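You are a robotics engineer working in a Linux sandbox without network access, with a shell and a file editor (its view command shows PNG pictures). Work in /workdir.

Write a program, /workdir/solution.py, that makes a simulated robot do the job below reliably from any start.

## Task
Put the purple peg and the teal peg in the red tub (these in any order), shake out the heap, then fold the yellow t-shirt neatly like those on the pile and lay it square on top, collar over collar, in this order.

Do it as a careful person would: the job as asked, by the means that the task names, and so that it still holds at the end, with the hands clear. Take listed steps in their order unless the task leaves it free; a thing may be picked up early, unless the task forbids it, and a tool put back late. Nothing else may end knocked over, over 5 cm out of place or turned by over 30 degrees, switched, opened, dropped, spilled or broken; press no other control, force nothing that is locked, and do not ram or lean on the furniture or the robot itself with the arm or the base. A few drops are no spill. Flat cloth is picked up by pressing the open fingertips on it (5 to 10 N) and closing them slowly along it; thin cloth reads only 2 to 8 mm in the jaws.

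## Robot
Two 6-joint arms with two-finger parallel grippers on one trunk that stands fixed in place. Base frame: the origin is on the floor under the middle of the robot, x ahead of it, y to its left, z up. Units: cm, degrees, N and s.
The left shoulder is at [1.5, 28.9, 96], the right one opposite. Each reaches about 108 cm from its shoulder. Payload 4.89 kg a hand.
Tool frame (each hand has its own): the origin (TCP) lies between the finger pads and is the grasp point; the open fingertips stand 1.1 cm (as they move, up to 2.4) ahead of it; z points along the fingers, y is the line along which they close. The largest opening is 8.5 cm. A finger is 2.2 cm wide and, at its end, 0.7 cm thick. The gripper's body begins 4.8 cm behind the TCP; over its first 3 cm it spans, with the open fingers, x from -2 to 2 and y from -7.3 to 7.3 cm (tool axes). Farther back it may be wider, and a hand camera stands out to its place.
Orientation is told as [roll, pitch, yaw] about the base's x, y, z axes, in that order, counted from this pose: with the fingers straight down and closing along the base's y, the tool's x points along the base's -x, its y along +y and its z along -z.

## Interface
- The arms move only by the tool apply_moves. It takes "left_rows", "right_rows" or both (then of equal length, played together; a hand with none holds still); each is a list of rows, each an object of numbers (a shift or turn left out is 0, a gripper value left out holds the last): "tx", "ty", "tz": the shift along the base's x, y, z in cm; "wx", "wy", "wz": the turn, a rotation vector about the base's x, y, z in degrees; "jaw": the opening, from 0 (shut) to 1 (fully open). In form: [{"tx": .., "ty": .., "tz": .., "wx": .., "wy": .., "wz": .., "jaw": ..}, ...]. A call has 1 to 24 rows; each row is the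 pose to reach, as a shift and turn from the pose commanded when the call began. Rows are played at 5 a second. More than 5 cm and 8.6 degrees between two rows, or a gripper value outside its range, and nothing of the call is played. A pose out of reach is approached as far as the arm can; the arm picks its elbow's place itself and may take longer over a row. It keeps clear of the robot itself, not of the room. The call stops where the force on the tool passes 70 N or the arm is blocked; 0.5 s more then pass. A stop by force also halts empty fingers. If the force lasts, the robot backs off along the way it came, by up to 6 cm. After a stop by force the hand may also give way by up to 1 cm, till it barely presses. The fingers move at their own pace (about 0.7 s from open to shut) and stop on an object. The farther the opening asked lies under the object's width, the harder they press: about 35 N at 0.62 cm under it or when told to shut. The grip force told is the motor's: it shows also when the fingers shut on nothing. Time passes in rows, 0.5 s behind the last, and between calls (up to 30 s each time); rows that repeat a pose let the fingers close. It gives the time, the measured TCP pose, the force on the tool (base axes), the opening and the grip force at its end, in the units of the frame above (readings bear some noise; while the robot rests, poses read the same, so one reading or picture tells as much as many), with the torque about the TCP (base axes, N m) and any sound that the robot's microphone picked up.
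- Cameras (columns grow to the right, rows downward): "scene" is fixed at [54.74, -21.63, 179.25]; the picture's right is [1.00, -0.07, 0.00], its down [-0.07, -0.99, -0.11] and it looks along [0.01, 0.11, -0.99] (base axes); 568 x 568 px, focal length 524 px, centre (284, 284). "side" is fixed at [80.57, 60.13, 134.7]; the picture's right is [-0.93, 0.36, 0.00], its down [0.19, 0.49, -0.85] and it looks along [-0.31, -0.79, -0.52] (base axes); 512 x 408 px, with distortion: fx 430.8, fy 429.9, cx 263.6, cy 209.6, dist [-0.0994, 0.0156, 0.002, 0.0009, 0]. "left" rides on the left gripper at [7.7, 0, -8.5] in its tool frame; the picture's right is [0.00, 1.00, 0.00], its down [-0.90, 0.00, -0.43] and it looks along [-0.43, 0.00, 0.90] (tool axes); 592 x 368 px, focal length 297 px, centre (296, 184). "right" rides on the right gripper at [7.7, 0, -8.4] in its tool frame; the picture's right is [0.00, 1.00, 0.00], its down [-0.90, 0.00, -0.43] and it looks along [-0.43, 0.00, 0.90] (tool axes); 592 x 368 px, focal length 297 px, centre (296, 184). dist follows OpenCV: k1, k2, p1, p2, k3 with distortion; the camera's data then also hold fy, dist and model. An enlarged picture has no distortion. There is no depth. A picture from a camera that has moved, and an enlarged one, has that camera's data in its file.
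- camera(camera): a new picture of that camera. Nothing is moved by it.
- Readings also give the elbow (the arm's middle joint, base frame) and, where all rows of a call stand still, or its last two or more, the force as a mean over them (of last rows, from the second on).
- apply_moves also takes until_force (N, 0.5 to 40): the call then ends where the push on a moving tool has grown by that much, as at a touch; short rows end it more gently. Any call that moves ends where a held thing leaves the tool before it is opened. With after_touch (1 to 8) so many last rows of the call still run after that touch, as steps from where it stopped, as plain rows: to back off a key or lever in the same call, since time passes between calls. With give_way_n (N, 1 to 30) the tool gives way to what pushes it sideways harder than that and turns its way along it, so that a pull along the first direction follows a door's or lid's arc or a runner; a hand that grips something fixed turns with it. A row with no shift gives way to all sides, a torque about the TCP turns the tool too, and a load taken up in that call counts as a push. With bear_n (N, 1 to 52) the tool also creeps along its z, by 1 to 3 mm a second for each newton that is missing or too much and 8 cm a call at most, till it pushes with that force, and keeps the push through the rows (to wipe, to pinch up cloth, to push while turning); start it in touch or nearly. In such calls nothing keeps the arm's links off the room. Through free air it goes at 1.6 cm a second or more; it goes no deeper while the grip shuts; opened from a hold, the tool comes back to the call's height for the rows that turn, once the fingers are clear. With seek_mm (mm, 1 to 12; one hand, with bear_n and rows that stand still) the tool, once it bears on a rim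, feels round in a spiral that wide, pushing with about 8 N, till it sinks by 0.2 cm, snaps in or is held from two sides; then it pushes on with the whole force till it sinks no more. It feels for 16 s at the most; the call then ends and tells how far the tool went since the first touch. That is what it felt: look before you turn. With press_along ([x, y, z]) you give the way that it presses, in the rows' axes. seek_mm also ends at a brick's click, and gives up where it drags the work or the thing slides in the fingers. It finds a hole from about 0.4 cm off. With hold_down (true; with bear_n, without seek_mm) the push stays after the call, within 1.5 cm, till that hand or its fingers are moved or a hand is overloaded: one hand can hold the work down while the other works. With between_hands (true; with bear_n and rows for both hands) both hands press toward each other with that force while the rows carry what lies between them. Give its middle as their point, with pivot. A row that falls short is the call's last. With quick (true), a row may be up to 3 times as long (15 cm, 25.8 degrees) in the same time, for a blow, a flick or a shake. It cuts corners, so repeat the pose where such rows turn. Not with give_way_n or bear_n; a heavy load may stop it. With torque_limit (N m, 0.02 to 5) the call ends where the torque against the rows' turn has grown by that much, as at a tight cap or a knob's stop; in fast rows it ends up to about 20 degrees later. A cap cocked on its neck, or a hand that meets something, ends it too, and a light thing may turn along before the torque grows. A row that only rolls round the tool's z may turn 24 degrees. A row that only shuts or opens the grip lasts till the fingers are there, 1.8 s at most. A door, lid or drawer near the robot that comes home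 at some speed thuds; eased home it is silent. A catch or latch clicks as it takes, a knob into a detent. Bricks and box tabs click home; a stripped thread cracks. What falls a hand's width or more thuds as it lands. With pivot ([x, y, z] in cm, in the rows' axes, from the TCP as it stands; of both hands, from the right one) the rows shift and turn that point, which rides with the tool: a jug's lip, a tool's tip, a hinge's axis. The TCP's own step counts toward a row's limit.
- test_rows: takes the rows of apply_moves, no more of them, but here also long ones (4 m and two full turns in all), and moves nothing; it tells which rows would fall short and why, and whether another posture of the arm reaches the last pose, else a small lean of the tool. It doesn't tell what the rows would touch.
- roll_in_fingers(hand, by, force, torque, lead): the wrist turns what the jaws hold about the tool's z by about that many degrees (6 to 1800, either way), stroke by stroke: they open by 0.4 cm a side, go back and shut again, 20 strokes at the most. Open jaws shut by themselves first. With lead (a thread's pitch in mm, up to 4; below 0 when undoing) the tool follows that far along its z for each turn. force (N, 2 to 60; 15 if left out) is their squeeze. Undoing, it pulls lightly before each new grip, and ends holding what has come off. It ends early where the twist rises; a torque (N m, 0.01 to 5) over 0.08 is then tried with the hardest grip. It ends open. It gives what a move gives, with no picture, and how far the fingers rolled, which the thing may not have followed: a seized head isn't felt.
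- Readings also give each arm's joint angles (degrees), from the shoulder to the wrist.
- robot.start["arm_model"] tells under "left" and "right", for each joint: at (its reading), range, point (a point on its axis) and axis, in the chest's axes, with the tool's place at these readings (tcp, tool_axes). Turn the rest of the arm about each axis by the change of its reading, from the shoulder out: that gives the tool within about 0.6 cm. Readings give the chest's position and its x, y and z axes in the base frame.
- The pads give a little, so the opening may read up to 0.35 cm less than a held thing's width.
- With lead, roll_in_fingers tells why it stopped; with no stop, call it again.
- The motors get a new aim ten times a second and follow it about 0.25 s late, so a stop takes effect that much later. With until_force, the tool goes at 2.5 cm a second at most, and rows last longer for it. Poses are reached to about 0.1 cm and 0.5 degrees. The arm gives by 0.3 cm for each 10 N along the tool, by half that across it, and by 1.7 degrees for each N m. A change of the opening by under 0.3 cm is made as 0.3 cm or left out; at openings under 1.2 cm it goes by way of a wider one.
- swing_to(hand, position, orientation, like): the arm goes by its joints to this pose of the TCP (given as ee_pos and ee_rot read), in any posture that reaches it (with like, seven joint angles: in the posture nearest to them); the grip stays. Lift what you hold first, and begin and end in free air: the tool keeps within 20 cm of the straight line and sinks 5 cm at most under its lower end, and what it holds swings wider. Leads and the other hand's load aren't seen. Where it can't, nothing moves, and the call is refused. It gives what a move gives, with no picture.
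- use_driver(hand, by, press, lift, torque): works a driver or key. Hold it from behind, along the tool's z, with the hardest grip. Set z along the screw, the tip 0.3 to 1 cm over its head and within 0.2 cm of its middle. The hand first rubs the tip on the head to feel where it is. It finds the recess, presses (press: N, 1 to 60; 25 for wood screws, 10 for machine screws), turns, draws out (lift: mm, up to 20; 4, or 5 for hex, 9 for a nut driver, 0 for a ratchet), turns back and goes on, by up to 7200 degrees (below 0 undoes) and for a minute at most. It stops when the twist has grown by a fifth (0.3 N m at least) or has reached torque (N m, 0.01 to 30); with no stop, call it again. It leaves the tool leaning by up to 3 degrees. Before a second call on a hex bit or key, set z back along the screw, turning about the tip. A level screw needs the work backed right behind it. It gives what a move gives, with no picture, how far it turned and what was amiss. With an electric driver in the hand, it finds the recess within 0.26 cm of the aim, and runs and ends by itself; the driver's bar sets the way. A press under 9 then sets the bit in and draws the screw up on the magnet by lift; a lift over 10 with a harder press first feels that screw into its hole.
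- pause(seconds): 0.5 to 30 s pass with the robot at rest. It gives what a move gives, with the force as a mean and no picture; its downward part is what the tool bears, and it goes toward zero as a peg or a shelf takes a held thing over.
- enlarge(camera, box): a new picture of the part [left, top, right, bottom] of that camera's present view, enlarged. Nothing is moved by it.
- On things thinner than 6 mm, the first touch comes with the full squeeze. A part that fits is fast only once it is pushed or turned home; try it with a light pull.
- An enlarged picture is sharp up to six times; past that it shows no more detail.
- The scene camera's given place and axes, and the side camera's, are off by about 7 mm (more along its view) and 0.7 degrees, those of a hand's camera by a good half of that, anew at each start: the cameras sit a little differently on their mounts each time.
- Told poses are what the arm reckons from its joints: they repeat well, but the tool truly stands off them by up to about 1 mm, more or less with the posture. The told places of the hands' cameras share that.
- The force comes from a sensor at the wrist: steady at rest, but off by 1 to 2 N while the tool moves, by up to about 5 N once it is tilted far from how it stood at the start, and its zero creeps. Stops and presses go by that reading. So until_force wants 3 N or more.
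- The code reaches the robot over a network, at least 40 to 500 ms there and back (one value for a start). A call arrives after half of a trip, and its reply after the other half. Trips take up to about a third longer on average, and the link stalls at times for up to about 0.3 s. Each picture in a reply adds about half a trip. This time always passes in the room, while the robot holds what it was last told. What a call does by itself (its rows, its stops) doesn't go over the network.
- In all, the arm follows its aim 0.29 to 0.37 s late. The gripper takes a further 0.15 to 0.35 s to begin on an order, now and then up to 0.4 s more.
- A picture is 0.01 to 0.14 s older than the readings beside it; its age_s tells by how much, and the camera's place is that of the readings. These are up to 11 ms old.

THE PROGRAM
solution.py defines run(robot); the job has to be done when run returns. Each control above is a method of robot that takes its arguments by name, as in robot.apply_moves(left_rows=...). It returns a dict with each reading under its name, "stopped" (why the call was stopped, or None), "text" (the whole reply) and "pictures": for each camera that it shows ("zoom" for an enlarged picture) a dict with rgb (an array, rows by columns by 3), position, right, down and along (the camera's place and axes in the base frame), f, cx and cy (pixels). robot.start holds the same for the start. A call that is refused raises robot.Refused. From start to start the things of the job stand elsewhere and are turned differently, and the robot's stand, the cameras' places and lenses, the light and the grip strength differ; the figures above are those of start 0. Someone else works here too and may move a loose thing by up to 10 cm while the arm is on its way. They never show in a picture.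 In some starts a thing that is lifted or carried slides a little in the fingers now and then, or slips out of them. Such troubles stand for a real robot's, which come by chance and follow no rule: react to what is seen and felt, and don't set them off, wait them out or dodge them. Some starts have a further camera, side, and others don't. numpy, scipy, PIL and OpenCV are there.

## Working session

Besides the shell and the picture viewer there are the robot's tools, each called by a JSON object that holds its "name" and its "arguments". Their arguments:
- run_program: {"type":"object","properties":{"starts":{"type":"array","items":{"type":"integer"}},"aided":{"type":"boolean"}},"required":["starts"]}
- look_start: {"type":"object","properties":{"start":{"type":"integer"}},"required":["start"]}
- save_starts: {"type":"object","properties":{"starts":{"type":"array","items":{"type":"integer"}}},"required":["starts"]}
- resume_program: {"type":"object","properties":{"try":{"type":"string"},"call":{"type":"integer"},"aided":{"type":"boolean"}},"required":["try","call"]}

Start 0 reads:
clock: 0.0
left_ee_pos: [62.21, 8.55, 102.88]
left_ee_rot: [0.0, 0.0, 0.0]
left_contact_force: [0.0, 0.0, 0.0]
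left_wrist_torque: [0.0, 0.0, 0.0]
left_width: 8.53
left_finger_force: 0.2
left_joint angles: [18.9, 21.7, 0.0, 80.7, 102.4, 90.0, 18.9]
left_elbow: [20.69, 36.18, 135.48]
right_ee_pos: [56.06, -43.66, 103.2]
right_ee_rot: [0.0, 0.0, 0.0]
right_contact_force: [0.0, 0.0, 0.0]
right_wrist_torque: [0.0, 0.0, 0.0]
right_width: 8.53
right_finger_force: 0.0
right_joint angles: [-17.4, 0.9, 0.0, 105.6, 106.5, 90.0, -17.4]
right_elbow: [6.79, -41.5, 138.48]
chest position: [0.0, 0.0, 96.0]
chest axes: [[1.0, 0.0, 0.0], [0.0, 1.0, 0.0], [0.0, 0.0, 1.0]]
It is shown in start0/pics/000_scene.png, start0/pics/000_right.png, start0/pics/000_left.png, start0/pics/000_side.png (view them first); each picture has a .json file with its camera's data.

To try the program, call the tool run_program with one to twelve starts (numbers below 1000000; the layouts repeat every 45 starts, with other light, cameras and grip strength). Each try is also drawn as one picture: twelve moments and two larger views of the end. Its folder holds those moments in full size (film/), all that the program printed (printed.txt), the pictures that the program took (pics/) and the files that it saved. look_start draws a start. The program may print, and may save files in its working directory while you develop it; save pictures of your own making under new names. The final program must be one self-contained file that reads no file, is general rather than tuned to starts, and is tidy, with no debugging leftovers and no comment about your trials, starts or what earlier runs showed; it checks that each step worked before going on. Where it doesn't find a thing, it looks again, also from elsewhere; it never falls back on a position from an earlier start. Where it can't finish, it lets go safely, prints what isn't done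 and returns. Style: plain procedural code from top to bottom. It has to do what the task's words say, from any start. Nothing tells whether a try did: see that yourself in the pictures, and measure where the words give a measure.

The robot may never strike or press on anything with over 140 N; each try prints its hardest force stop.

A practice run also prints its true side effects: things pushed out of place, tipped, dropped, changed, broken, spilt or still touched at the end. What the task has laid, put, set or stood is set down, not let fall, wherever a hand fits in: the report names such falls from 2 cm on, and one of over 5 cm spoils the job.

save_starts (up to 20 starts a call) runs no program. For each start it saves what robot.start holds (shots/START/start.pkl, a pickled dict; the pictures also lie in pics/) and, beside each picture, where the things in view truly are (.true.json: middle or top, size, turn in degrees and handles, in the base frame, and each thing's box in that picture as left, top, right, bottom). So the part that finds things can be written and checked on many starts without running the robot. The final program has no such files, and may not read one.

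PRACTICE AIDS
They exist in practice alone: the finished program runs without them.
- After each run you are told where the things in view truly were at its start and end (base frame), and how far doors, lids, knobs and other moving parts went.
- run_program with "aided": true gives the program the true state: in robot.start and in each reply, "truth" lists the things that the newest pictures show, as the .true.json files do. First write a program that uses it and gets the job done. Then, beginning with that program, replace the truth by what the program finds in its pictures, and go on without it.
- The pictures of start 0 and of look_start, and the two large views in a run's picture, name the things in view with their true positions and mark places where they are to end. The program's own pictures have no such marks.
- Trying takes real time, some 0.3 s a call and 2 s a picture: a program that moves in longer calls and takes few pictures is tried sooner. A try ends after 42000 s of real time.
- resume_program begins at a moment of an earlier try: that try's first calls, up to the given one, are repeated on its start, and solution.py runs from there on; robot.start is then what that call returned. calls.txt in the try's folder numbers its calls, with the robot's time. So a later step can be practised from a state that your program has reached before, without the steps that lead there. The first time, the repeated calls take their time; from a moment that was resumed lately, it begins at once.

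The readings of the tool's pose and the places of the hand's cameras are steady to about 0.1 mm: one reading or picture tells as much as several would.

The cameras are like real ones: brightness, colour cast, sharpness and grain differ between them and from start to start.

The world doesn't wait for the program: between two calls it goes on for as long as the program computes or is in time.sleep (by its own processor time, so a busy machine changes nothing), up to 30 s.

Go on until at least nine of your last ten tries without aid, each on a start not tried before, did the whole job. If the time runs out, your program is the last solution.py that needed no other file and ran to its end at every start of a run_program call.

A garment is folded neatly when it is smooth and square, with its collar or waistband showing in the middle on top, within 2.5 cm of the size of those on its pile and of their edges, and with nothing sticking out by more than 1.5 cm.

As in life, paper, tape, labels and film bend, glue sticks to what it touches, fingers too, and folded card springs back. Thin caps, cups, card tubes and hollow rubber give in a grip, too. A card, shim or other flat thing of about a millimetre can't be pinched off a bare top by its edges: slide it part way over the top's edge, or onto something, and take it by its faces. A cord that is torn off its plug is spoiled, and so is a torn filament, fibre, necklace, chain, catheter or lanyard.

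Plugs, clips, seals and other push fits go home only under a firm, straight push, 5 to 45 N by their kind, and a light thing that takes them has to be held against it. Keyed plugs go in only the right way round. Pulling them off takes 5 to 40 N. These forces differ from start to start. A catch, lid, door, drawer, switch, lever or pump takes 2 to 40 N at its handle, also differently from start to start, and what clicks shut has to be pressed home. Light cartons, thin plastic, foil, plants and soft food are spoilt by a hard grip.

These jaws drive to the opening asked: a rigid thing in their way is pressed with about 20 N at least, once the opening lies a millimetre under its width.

```bash
cd /workdir; ls -laR . | head -50; cat start0/pics/*.json; nproc; free -g; python3 -c "import cv2, scipy, numpy; print(cv2.__version__, scipy.__version__, numpy.__version__)"
```

```text
.:
total 16
drwxr-xr-x  4 agent agent 4096 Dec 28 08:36 .
drwxr-xr-x 22 root  root  4096 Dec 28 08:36 ..
drwxr-xr-x  2 agent agent 4096 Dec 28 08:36 pics
drwxr-xr-x  3 agent agent 4096 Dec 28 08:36 start0

./pics:
total 8
drwxr-xr-x 2 agent agent 4096 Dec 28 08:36 .
drwxr-xr-x 4 agent agent 4096 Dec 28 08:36 ..

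./start0:
total 12
drwxr-xr-x 3 agent agent 4096 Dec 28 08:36 .
drwxr-xr-x 4 agent agent 4096 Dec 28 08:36 ..
drwxr-xr-x 2 agent agent 4096 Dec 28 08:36 pics

./start0/pics:
total 1416
drwxr-xr-x 2 agent agent   4096 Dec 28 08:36 .
drwxr-xr-x 3 agent agent   4096 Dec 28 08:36 ..
-rw-r--r-- 1 agent agent    193 Jan  1  1970 000_left.json
-rw-r--r-- 1 agent agent 308009 Jan  1  1970 000_left.png
-rw-r--r-- 1 agent agent    196 Jan  1  1970 000_right.json
-rw-r--r-- 1 agent agent 313198 Jan  1  1970 000_right.png
-rw-r--r-- 1 agent agent    196 Jan  1  1970 000_scene.json
-rw-r--r-- 1 agent agent 493348 Jan  1  1970 000_scene.png
-rw-r--r-- 1 agent agent    270 Jan  1  1970 000_side.json
-rw-r--r-- 1 agent agent 300953 Jan  1  1970 000_side.png
{"position": [54.6, 8.53, 111.34], "right": [-0.0004, 1.0, -0.0011], "down": [0.9025, 0.0009, 0.4307], "along": [0.4307, -0.0008, -0.9025], "f": 296.8, "cx": 296.0, "cy": 184.0, "age_s": 0.084}{"position": [48.32, -43.62, 111.59], "right": [-0.0006, 1.0, -0.0006], "down": [0.9025, 0.0008, 0.4307], "along": [0.4307, -0.0003, -0.9025], "f": 296.8, "cx": 296.0, "cy": 184.0, "age_s": 0.097}{"position": [54.74, -21.63, 179.25], "right": [0.9978, -0.066, 0.0], "down": [-0.0656, -0.9914, -0.1131], "along": [0.0075, 0.1128, -0.9936], "f": 524.4, "cx": 284.0, "cy": 284.0, "age_s": 0.075}{"position": [80.57, 60.13, 134.7], "right": [-0.9326, 0.361, 0.0], "down": [0.1888, 0.4877, -0.8523], "along": [-0.3077, -0.7949, -0.523], "f": 430.8, "cx": 263.6, "cy": 209.6, "fy": 429.9, "dist": [-0.0994, 0.0156, 0.002, 0.0009, 0], "model": "radial", "age_s": 0.095}2
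               total        used        free      shared  buff/cache   available
Mem:               3           0           3           0           0           3
Swap:              0           0           0
4.12.0 1.16.1 2.3.5
```

View /workdir/start0/pics/000_scene.png

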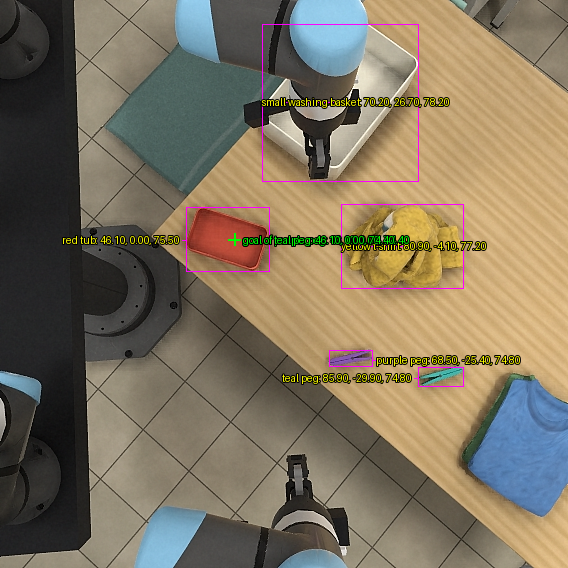

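View /workdir/start0/pics/000_side.png

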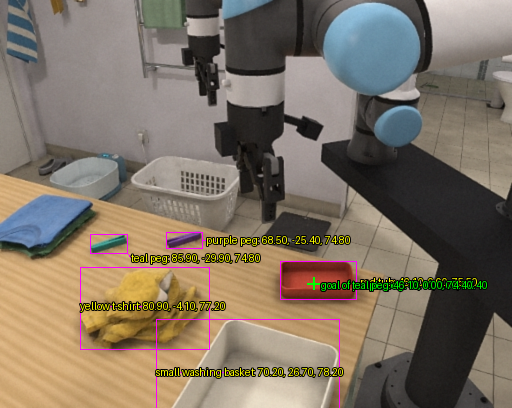

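View /workdir/start0/pics/000_left.png

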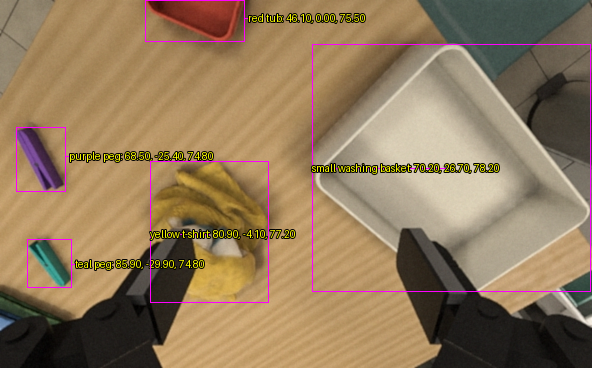

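View /workdir/start0/pics/000_right.png

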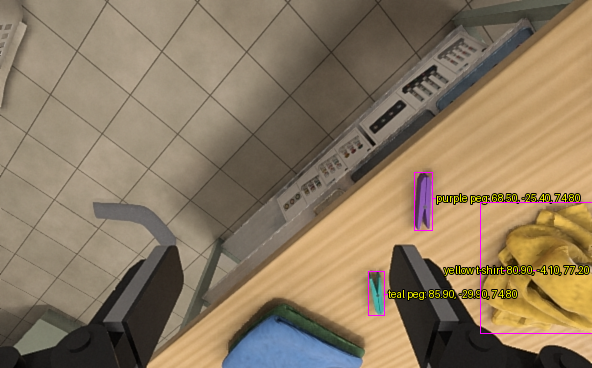

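{"name": "save_starts", "arguments": {"starts": [0,1,2,3,4,5,6,7,8,9,10,11,12,13,14,15,16,17,18,19]}}

```text
shots/0: start.pkl, pics/000_scene.true.json, pics/000_right.true.json, pics/000_left.true.json, pics/000_side.true.json
shots/1: start.pkl, pics/000_scene.true.json, pics/000_right.true.json, pics/000_left.true.json, pics/000_side.true.json
shots/2: start.pkl, pics/000_scene.true.json, pics/000_right.true.json, pics/000_left.true.json, pics/000_side.true.json
shots/3: start.pkl, pics/000_scene.true.json, pics/000_right.true.json, pics/000_left.true.json, pics/000_side.true.json
shots/4: start.pkl, pics/000_scene.true.json, pics/000_right.true.json, pics/000_left.true.json, pics/000_side.true.json
shots/5: start.pkl, pics/000_scene.true.json, pics/000_right.true.json, pics/000_left.true.json, pics/000_side.true.json
shots/6: start.pkl, pics/000_scene.true.json, pics/000_right.true.json, pics/000_left.true.json, pics/000_side.true.json
shots/7: start.pkl, pics/000_scene.true.json, pics/000_right.true.json, pics/000_left.true.json, pics/000_side.true.json
shots/8: start.pkl, pics/000_scene.true.json, pics/000_right.true.json, pics/000_left.true.json, pics/000_side.true.json
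shots/9: start.pkl, pics/000_scene.true.json, pics/000_right.true.json, pics/000_left.true.json, pics/000_side.true.json
shots/10: start.pkl, pics/000_scene.true.json, pics/000_right.true.json, pics/000_left.true.json, pics/000_side.true.json
shots/11: start.pkl, pics/000_scene.true.json, pics/000_right.true.json, pics/000_left.true.json, pics/000_side.true.json
shots/12: start.pkl, pics/000_scene.true.json, pics/000_right.true.json, pics/000_left.true.json, pics/000_side.true.json
shots/13: start.pkl, pics/000_scene.true.json, pics/000_right.true.json, pics/000_left.true.json, pics/000_side.true.json
shots/14: start.pkl, pics/000_scene.true.json, pics/000_right.true.json, pics/000_left.true.json, pics/000_side.true.json
shots/15: start.pkl, pics/000_scene.true.json, pics/000_right.true.json, pics/000_left.true.json, pics/000_side.true.json
shots/16: start.pkl, pics/000_scene.true.json, pics/000_right.true.json, pics/000_left.true.json, pics/000_side.true.json
shots/17: start.pkl, pics/000_scene.true.json, pics/000_right.true.json, pics/000_left.true.json, pics/000_side.true.json
shots/18: start.pkl, pics/000_scene.true.json, pics/000_right.true.json, pics/000_left.true.json, pics/000_side.true.json
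shots/19: start.pkl, pics/000_scene.true.json, pics/000_right.true.json, pics/000_left.true.json, pics/000_side.true.json
```

```bash
cd /workdir; ls shots/0/pics; cat shots/0/pics/000_scene.true.json; python3 -c "
import pickle
d=pickle.load(open('shots/0/start.pkl','rb'))
for k,v in d.items():
    if k=='pictures':
        for c,p in v.items(): print(c,{a:(b.shape if a=='rgb' else b) for a,b in p.items()})
    else: print(k,':',v)
"
python3 -c "
from PIL import Image
for j in range(0,20,6):
    W=Image.new('RGB',(568*3,568*2))
    for i in range(6):
        if j+i<20:
            im=Image.open(f'shots/{j+i}/pics/000_scene.png'); print(im.size)
            W.paste(im,((i%3)*568,(i//3)*568))
    W.save(f'pics/m{j}.png')
"
```

```text
000_left.json
000_left.png
000_left.true.json
000_right.json
000_right.png
000_right.true.json
000_scene.json
000_scene.png
000_scene.true.json
000_side.json
000_side.png
000_side.true.json
{"time_s": 0.0, "things": [{"name": "purple peg", "centre": [68.5, -25.4, 74.8], "size": [8.4, 1.8, 1.6], "yaw": 7.0, "tilt": 0, "foot_top_z": [74.0, 75.6], "box": [329, 350, 372, 366]}, {"name": "red tub", "top": [46.1, 0.0, 74.4], "size": [14.0, 8.0], "yaw": 158.0}, {"name": "teal peg", "centre": [85.9, -29.9, 74.8], "size": [8.4, 1.8, 1.6], "yaw": -168.0, "tilt": 0, "foot_top_z": [74.0, 75.6], "box": [418, 367, 463, 386]}, {"name": "yellow t-shirt", "centre": [80.9, -4.1, 77.2], "corners": [[70.1, -7.6, 74.4], [92.5, -9.0, 74.8], [91.0, -0.2, 74.2], [68.9, -2.0, 74.4]], "top_z": 85.1, "own_corners": [[75.6, -10.0, 74.1], [80.1, -4.3, 74.1], [91.3, -7.5, 74.1], [71.6, -2.5, 74.1]], "lies_open": 0.2, "neck": [88.4, 0.3, 74.5], "box": [341, 204, 463, 288]}, {"name": "small washing basket", "centre": [70.2, 26.7, 78.2], "size": [28.0, 19.0, 8.5], "yaw":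 -132.0, "tilt": 0, "foot_top_z": [74.0, 82.5], "box": [262, 24, 418, 181]}, {"name": "red tub", "centre": [46.1, 0.0, 75.5], "size": [15.0, 9.0, 3.0], "yaw": -22.0, "tilt": 0, "foot_top_z": [74.0, 77.0], "box": [186, 207, 269, 271]}]}stopped : None
text : clock: 0.0
left_ee_pos: [62.21, 8.55, 102.88]
left_ee_rot: [0.0, 0.0, 0.0]
left_contact_force: [0.0, 0.0, 0.0]
left_wrist_torque: [0.0, 0.0, 0.0]
left_width: 8.53
left_finger_force: 0.2
left_joint angles: [18.9, 21.7, 0.0, 80.7, 102.4, 90.0, 18.9]
left_elbow: [20.69, 36.18, 135.48]
right_ee_pos: [56.06, -43.66, 103.2]
right_ee_rot: [0.0, 0.0, 0.0]
right_contact_force: [0.0, 0.0, 0.0]
right_wrist_torque: [0.0, 0.0, 0.0]
right_width: 8.53
right_finger_force: 0.0
right_joint angles: [-17.4, 0.9, 0.0, 105.6, 106.5, 90.0, -17.4]
right_elbow: [6.79, -41.5, 138.48]
chest position: [0.0, 0.0, 96.0]
chest axes: [[1.0, 0.0, 0.0], [0.0, 1.0, 0.0], [0.0, 0.0, 1.0]]
clock : 0.0
left_ee_pos : [62.21, 8.55, 102.88]
left_ee_rot : [0.0, 0.0, 0.0]
left_contact_force : [0.0, 0.0, 0.0]
left_wrist_torque : [0.0, 0.0, 0.0]
left_width : 8.53
left_finger_force : 0.2
left_joint angles : [18.9, 21.7, 0.0, 80.7, 102.4, 90.0, 18.9]
left_elbow : [20.69, 36.18, 135.48]
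right_ee_pos : [56.06, -43.66, 103.2]
right_ee_rot : [0.0, 0.0, 0.0]
right_contact_force : [0.0, 0.0, 0.0]
right_wrist_torque : [0.0, 0.0, 0.0]
right_width : 8.53
right_finger_force : 0.0
right_joint angles : [-17.4, 0.9, 0.0, 105.6, 106.5, 90.0, -17.4]
right_elbow : [6.79, -41.5, 138.48]
chest position : [0.0, 0.0, 96.0]
chest axes : [[1.0, 0.0, 0.0], [0.0, 1.0, 0.0], [0.0, 0.0, 1.0]]
scene {'position': array([ 54.74, -21.63, 179.25]), 'right': array([ 0.9978, -0.066 ,  0.    ]), 'down': array([-0.0656, -0.9914, -0.1131]), 'along': array([ 0.0075,  0.1128, -0.9936]), 'f': 524.4, 'cx': 284.0, 'cy': 284.0, 'age_s': 0.075, 'rgb': (568, 568, 3)}
right {'position': array([ 48.32, -43.62, 111.59]), 'right': array([-6.e-04,  1.e+00, -6.e-04]), 'down': array([9.025e-01, 8.000e-04, 4.307e-01]), 'along': array([ 4.307e-01, -3.000e-04, -9.025e-01]), 'f': 296.8, 'cx': 296.0, 'cy': 184.0, 'age_s': 0.097, 'rgb': (368, 592, 3)}
left {'position': array([ 54.6 ,   8.53, 111.34]), 'right': array([-4.0e-04,  1.0e+00, -1.1e-03]), 'down': array([9.025e-01, 9.000e-04, 4.307e-01]), 'along': array([ 4.307e-01, -8.000e-04, -9.025e-01]), 'f': 296.8, 'cx': 296.0, 'cy': 184.0, 'age_s': 0.084, 'rgb': (368, 592, 3)}
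side {'position': array([ 80.57,  60.13, 134.7 ]), 'right': array([-0.9326,  0.361 ,  0.    ]), 'down': array([ 0.1888,  0.4877, -0.8523]), 'along': array([-0.3077, -0.7949, -0.523 ]), 'f': 430.8, 'cx': 263.6, 'cy': 209.6, 'fy': 429.9, 'dist': array([-0.0994,  0.0156,  0.002 ,  0.0009,  0.    ]), 'model': 'radial', 'age_s': 0.095, 'rgb': (408, 512, 3)}
arm_model : {'left': {'at': [18.94, 21.74, 0.0, 80.65, 102.39, 89.99, 18.93], 'range': [[-170.0, 170.0], [-95.0, 112.0], [0.0, 0.0], [2.0, 164.0], [-66.0, 273.0], [-170.0, 170.0], [-175.0, 175.0]], 'point': [[6.0, 42.0, 0.0], [1.52, 28.95, 0.0], [1.52, 28.95, 0.0], [20.66, 36.23, 39.48], [56.88, 23.8, 31.06], [52.75, 11.79, 31.06], [62.21, 8.54, 21.06]], 'axis': [[0.0, 0.0, -1.0], [0.3246, 0.9458, 0.0], [0.0, 0.0, 0.0], [0.3246, 0.9458, 0.0], [-0.3246, -0.9458, 0.0], [0.9458, -0.3246, 0.0], [0.0, 0.0001, 1.0]], 'slides': [False, False, False, False, False, False, False], 'tcp': [62.21, 8.54, 6.86], 'tool_axes': [[-1.0, 0.0003, 0.0], [0.0003, 1.0, -0.0001], [0.0, -0.0001, -1.0]]}, 'right': {'at': [-17.42, 0.88, 0.0, 105.58, 106.46, 90.0, -17.41], 'range': [[-170.0, 170.0], [-95.0, 112.0], [0.0, 0.0], [2.0, 164.0], [-66.0, 273.0], [-170.0, 170.0], [-175.0, 175.0]], 'point': [[6.0, -42.0, 0.0], [10.13, -28.83, 0.0], [10.13, -28.83, 0.0], [6.83, -41.53, 42.49], [42.7, -52.78, 31.39], [46.5, -40.66, 31.39], [56.05, -43.65, 21.39]], 'axis': [[0.0, 0.0, 1.0], [0.2993, 0.9542, 0.0], [0.0, 0.0, 0.0], [0.2993, 0.9542, 0.0], [-0.2993, -0.9542, 0.0], [-0.9542, 0.2993, 0.0], [0.0, 0.0, -1.0]], 'slides': [False, False, False, False, False, False, False], 'tcp': [56.05, -43.65, 7.18], 'tool_axes': [[-1.0, 0.0002, 0.0], [0.0002, 1.0, 0.0], [0.0, 0.0, -1.0]]}}
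(568, 568)
(568, 568)
(568, 568)
(568, 568)
(568, 568)
(568, 568)
(568, 568)
(568, 568)
(568, 568)
(568, 568)
(568, 568)
(568, 568)
(568, 568)
(568, 568)
(568, 568)
(568, 568)
(568, 568)
(568, 568)
(568, 568)
(568, 568)
```

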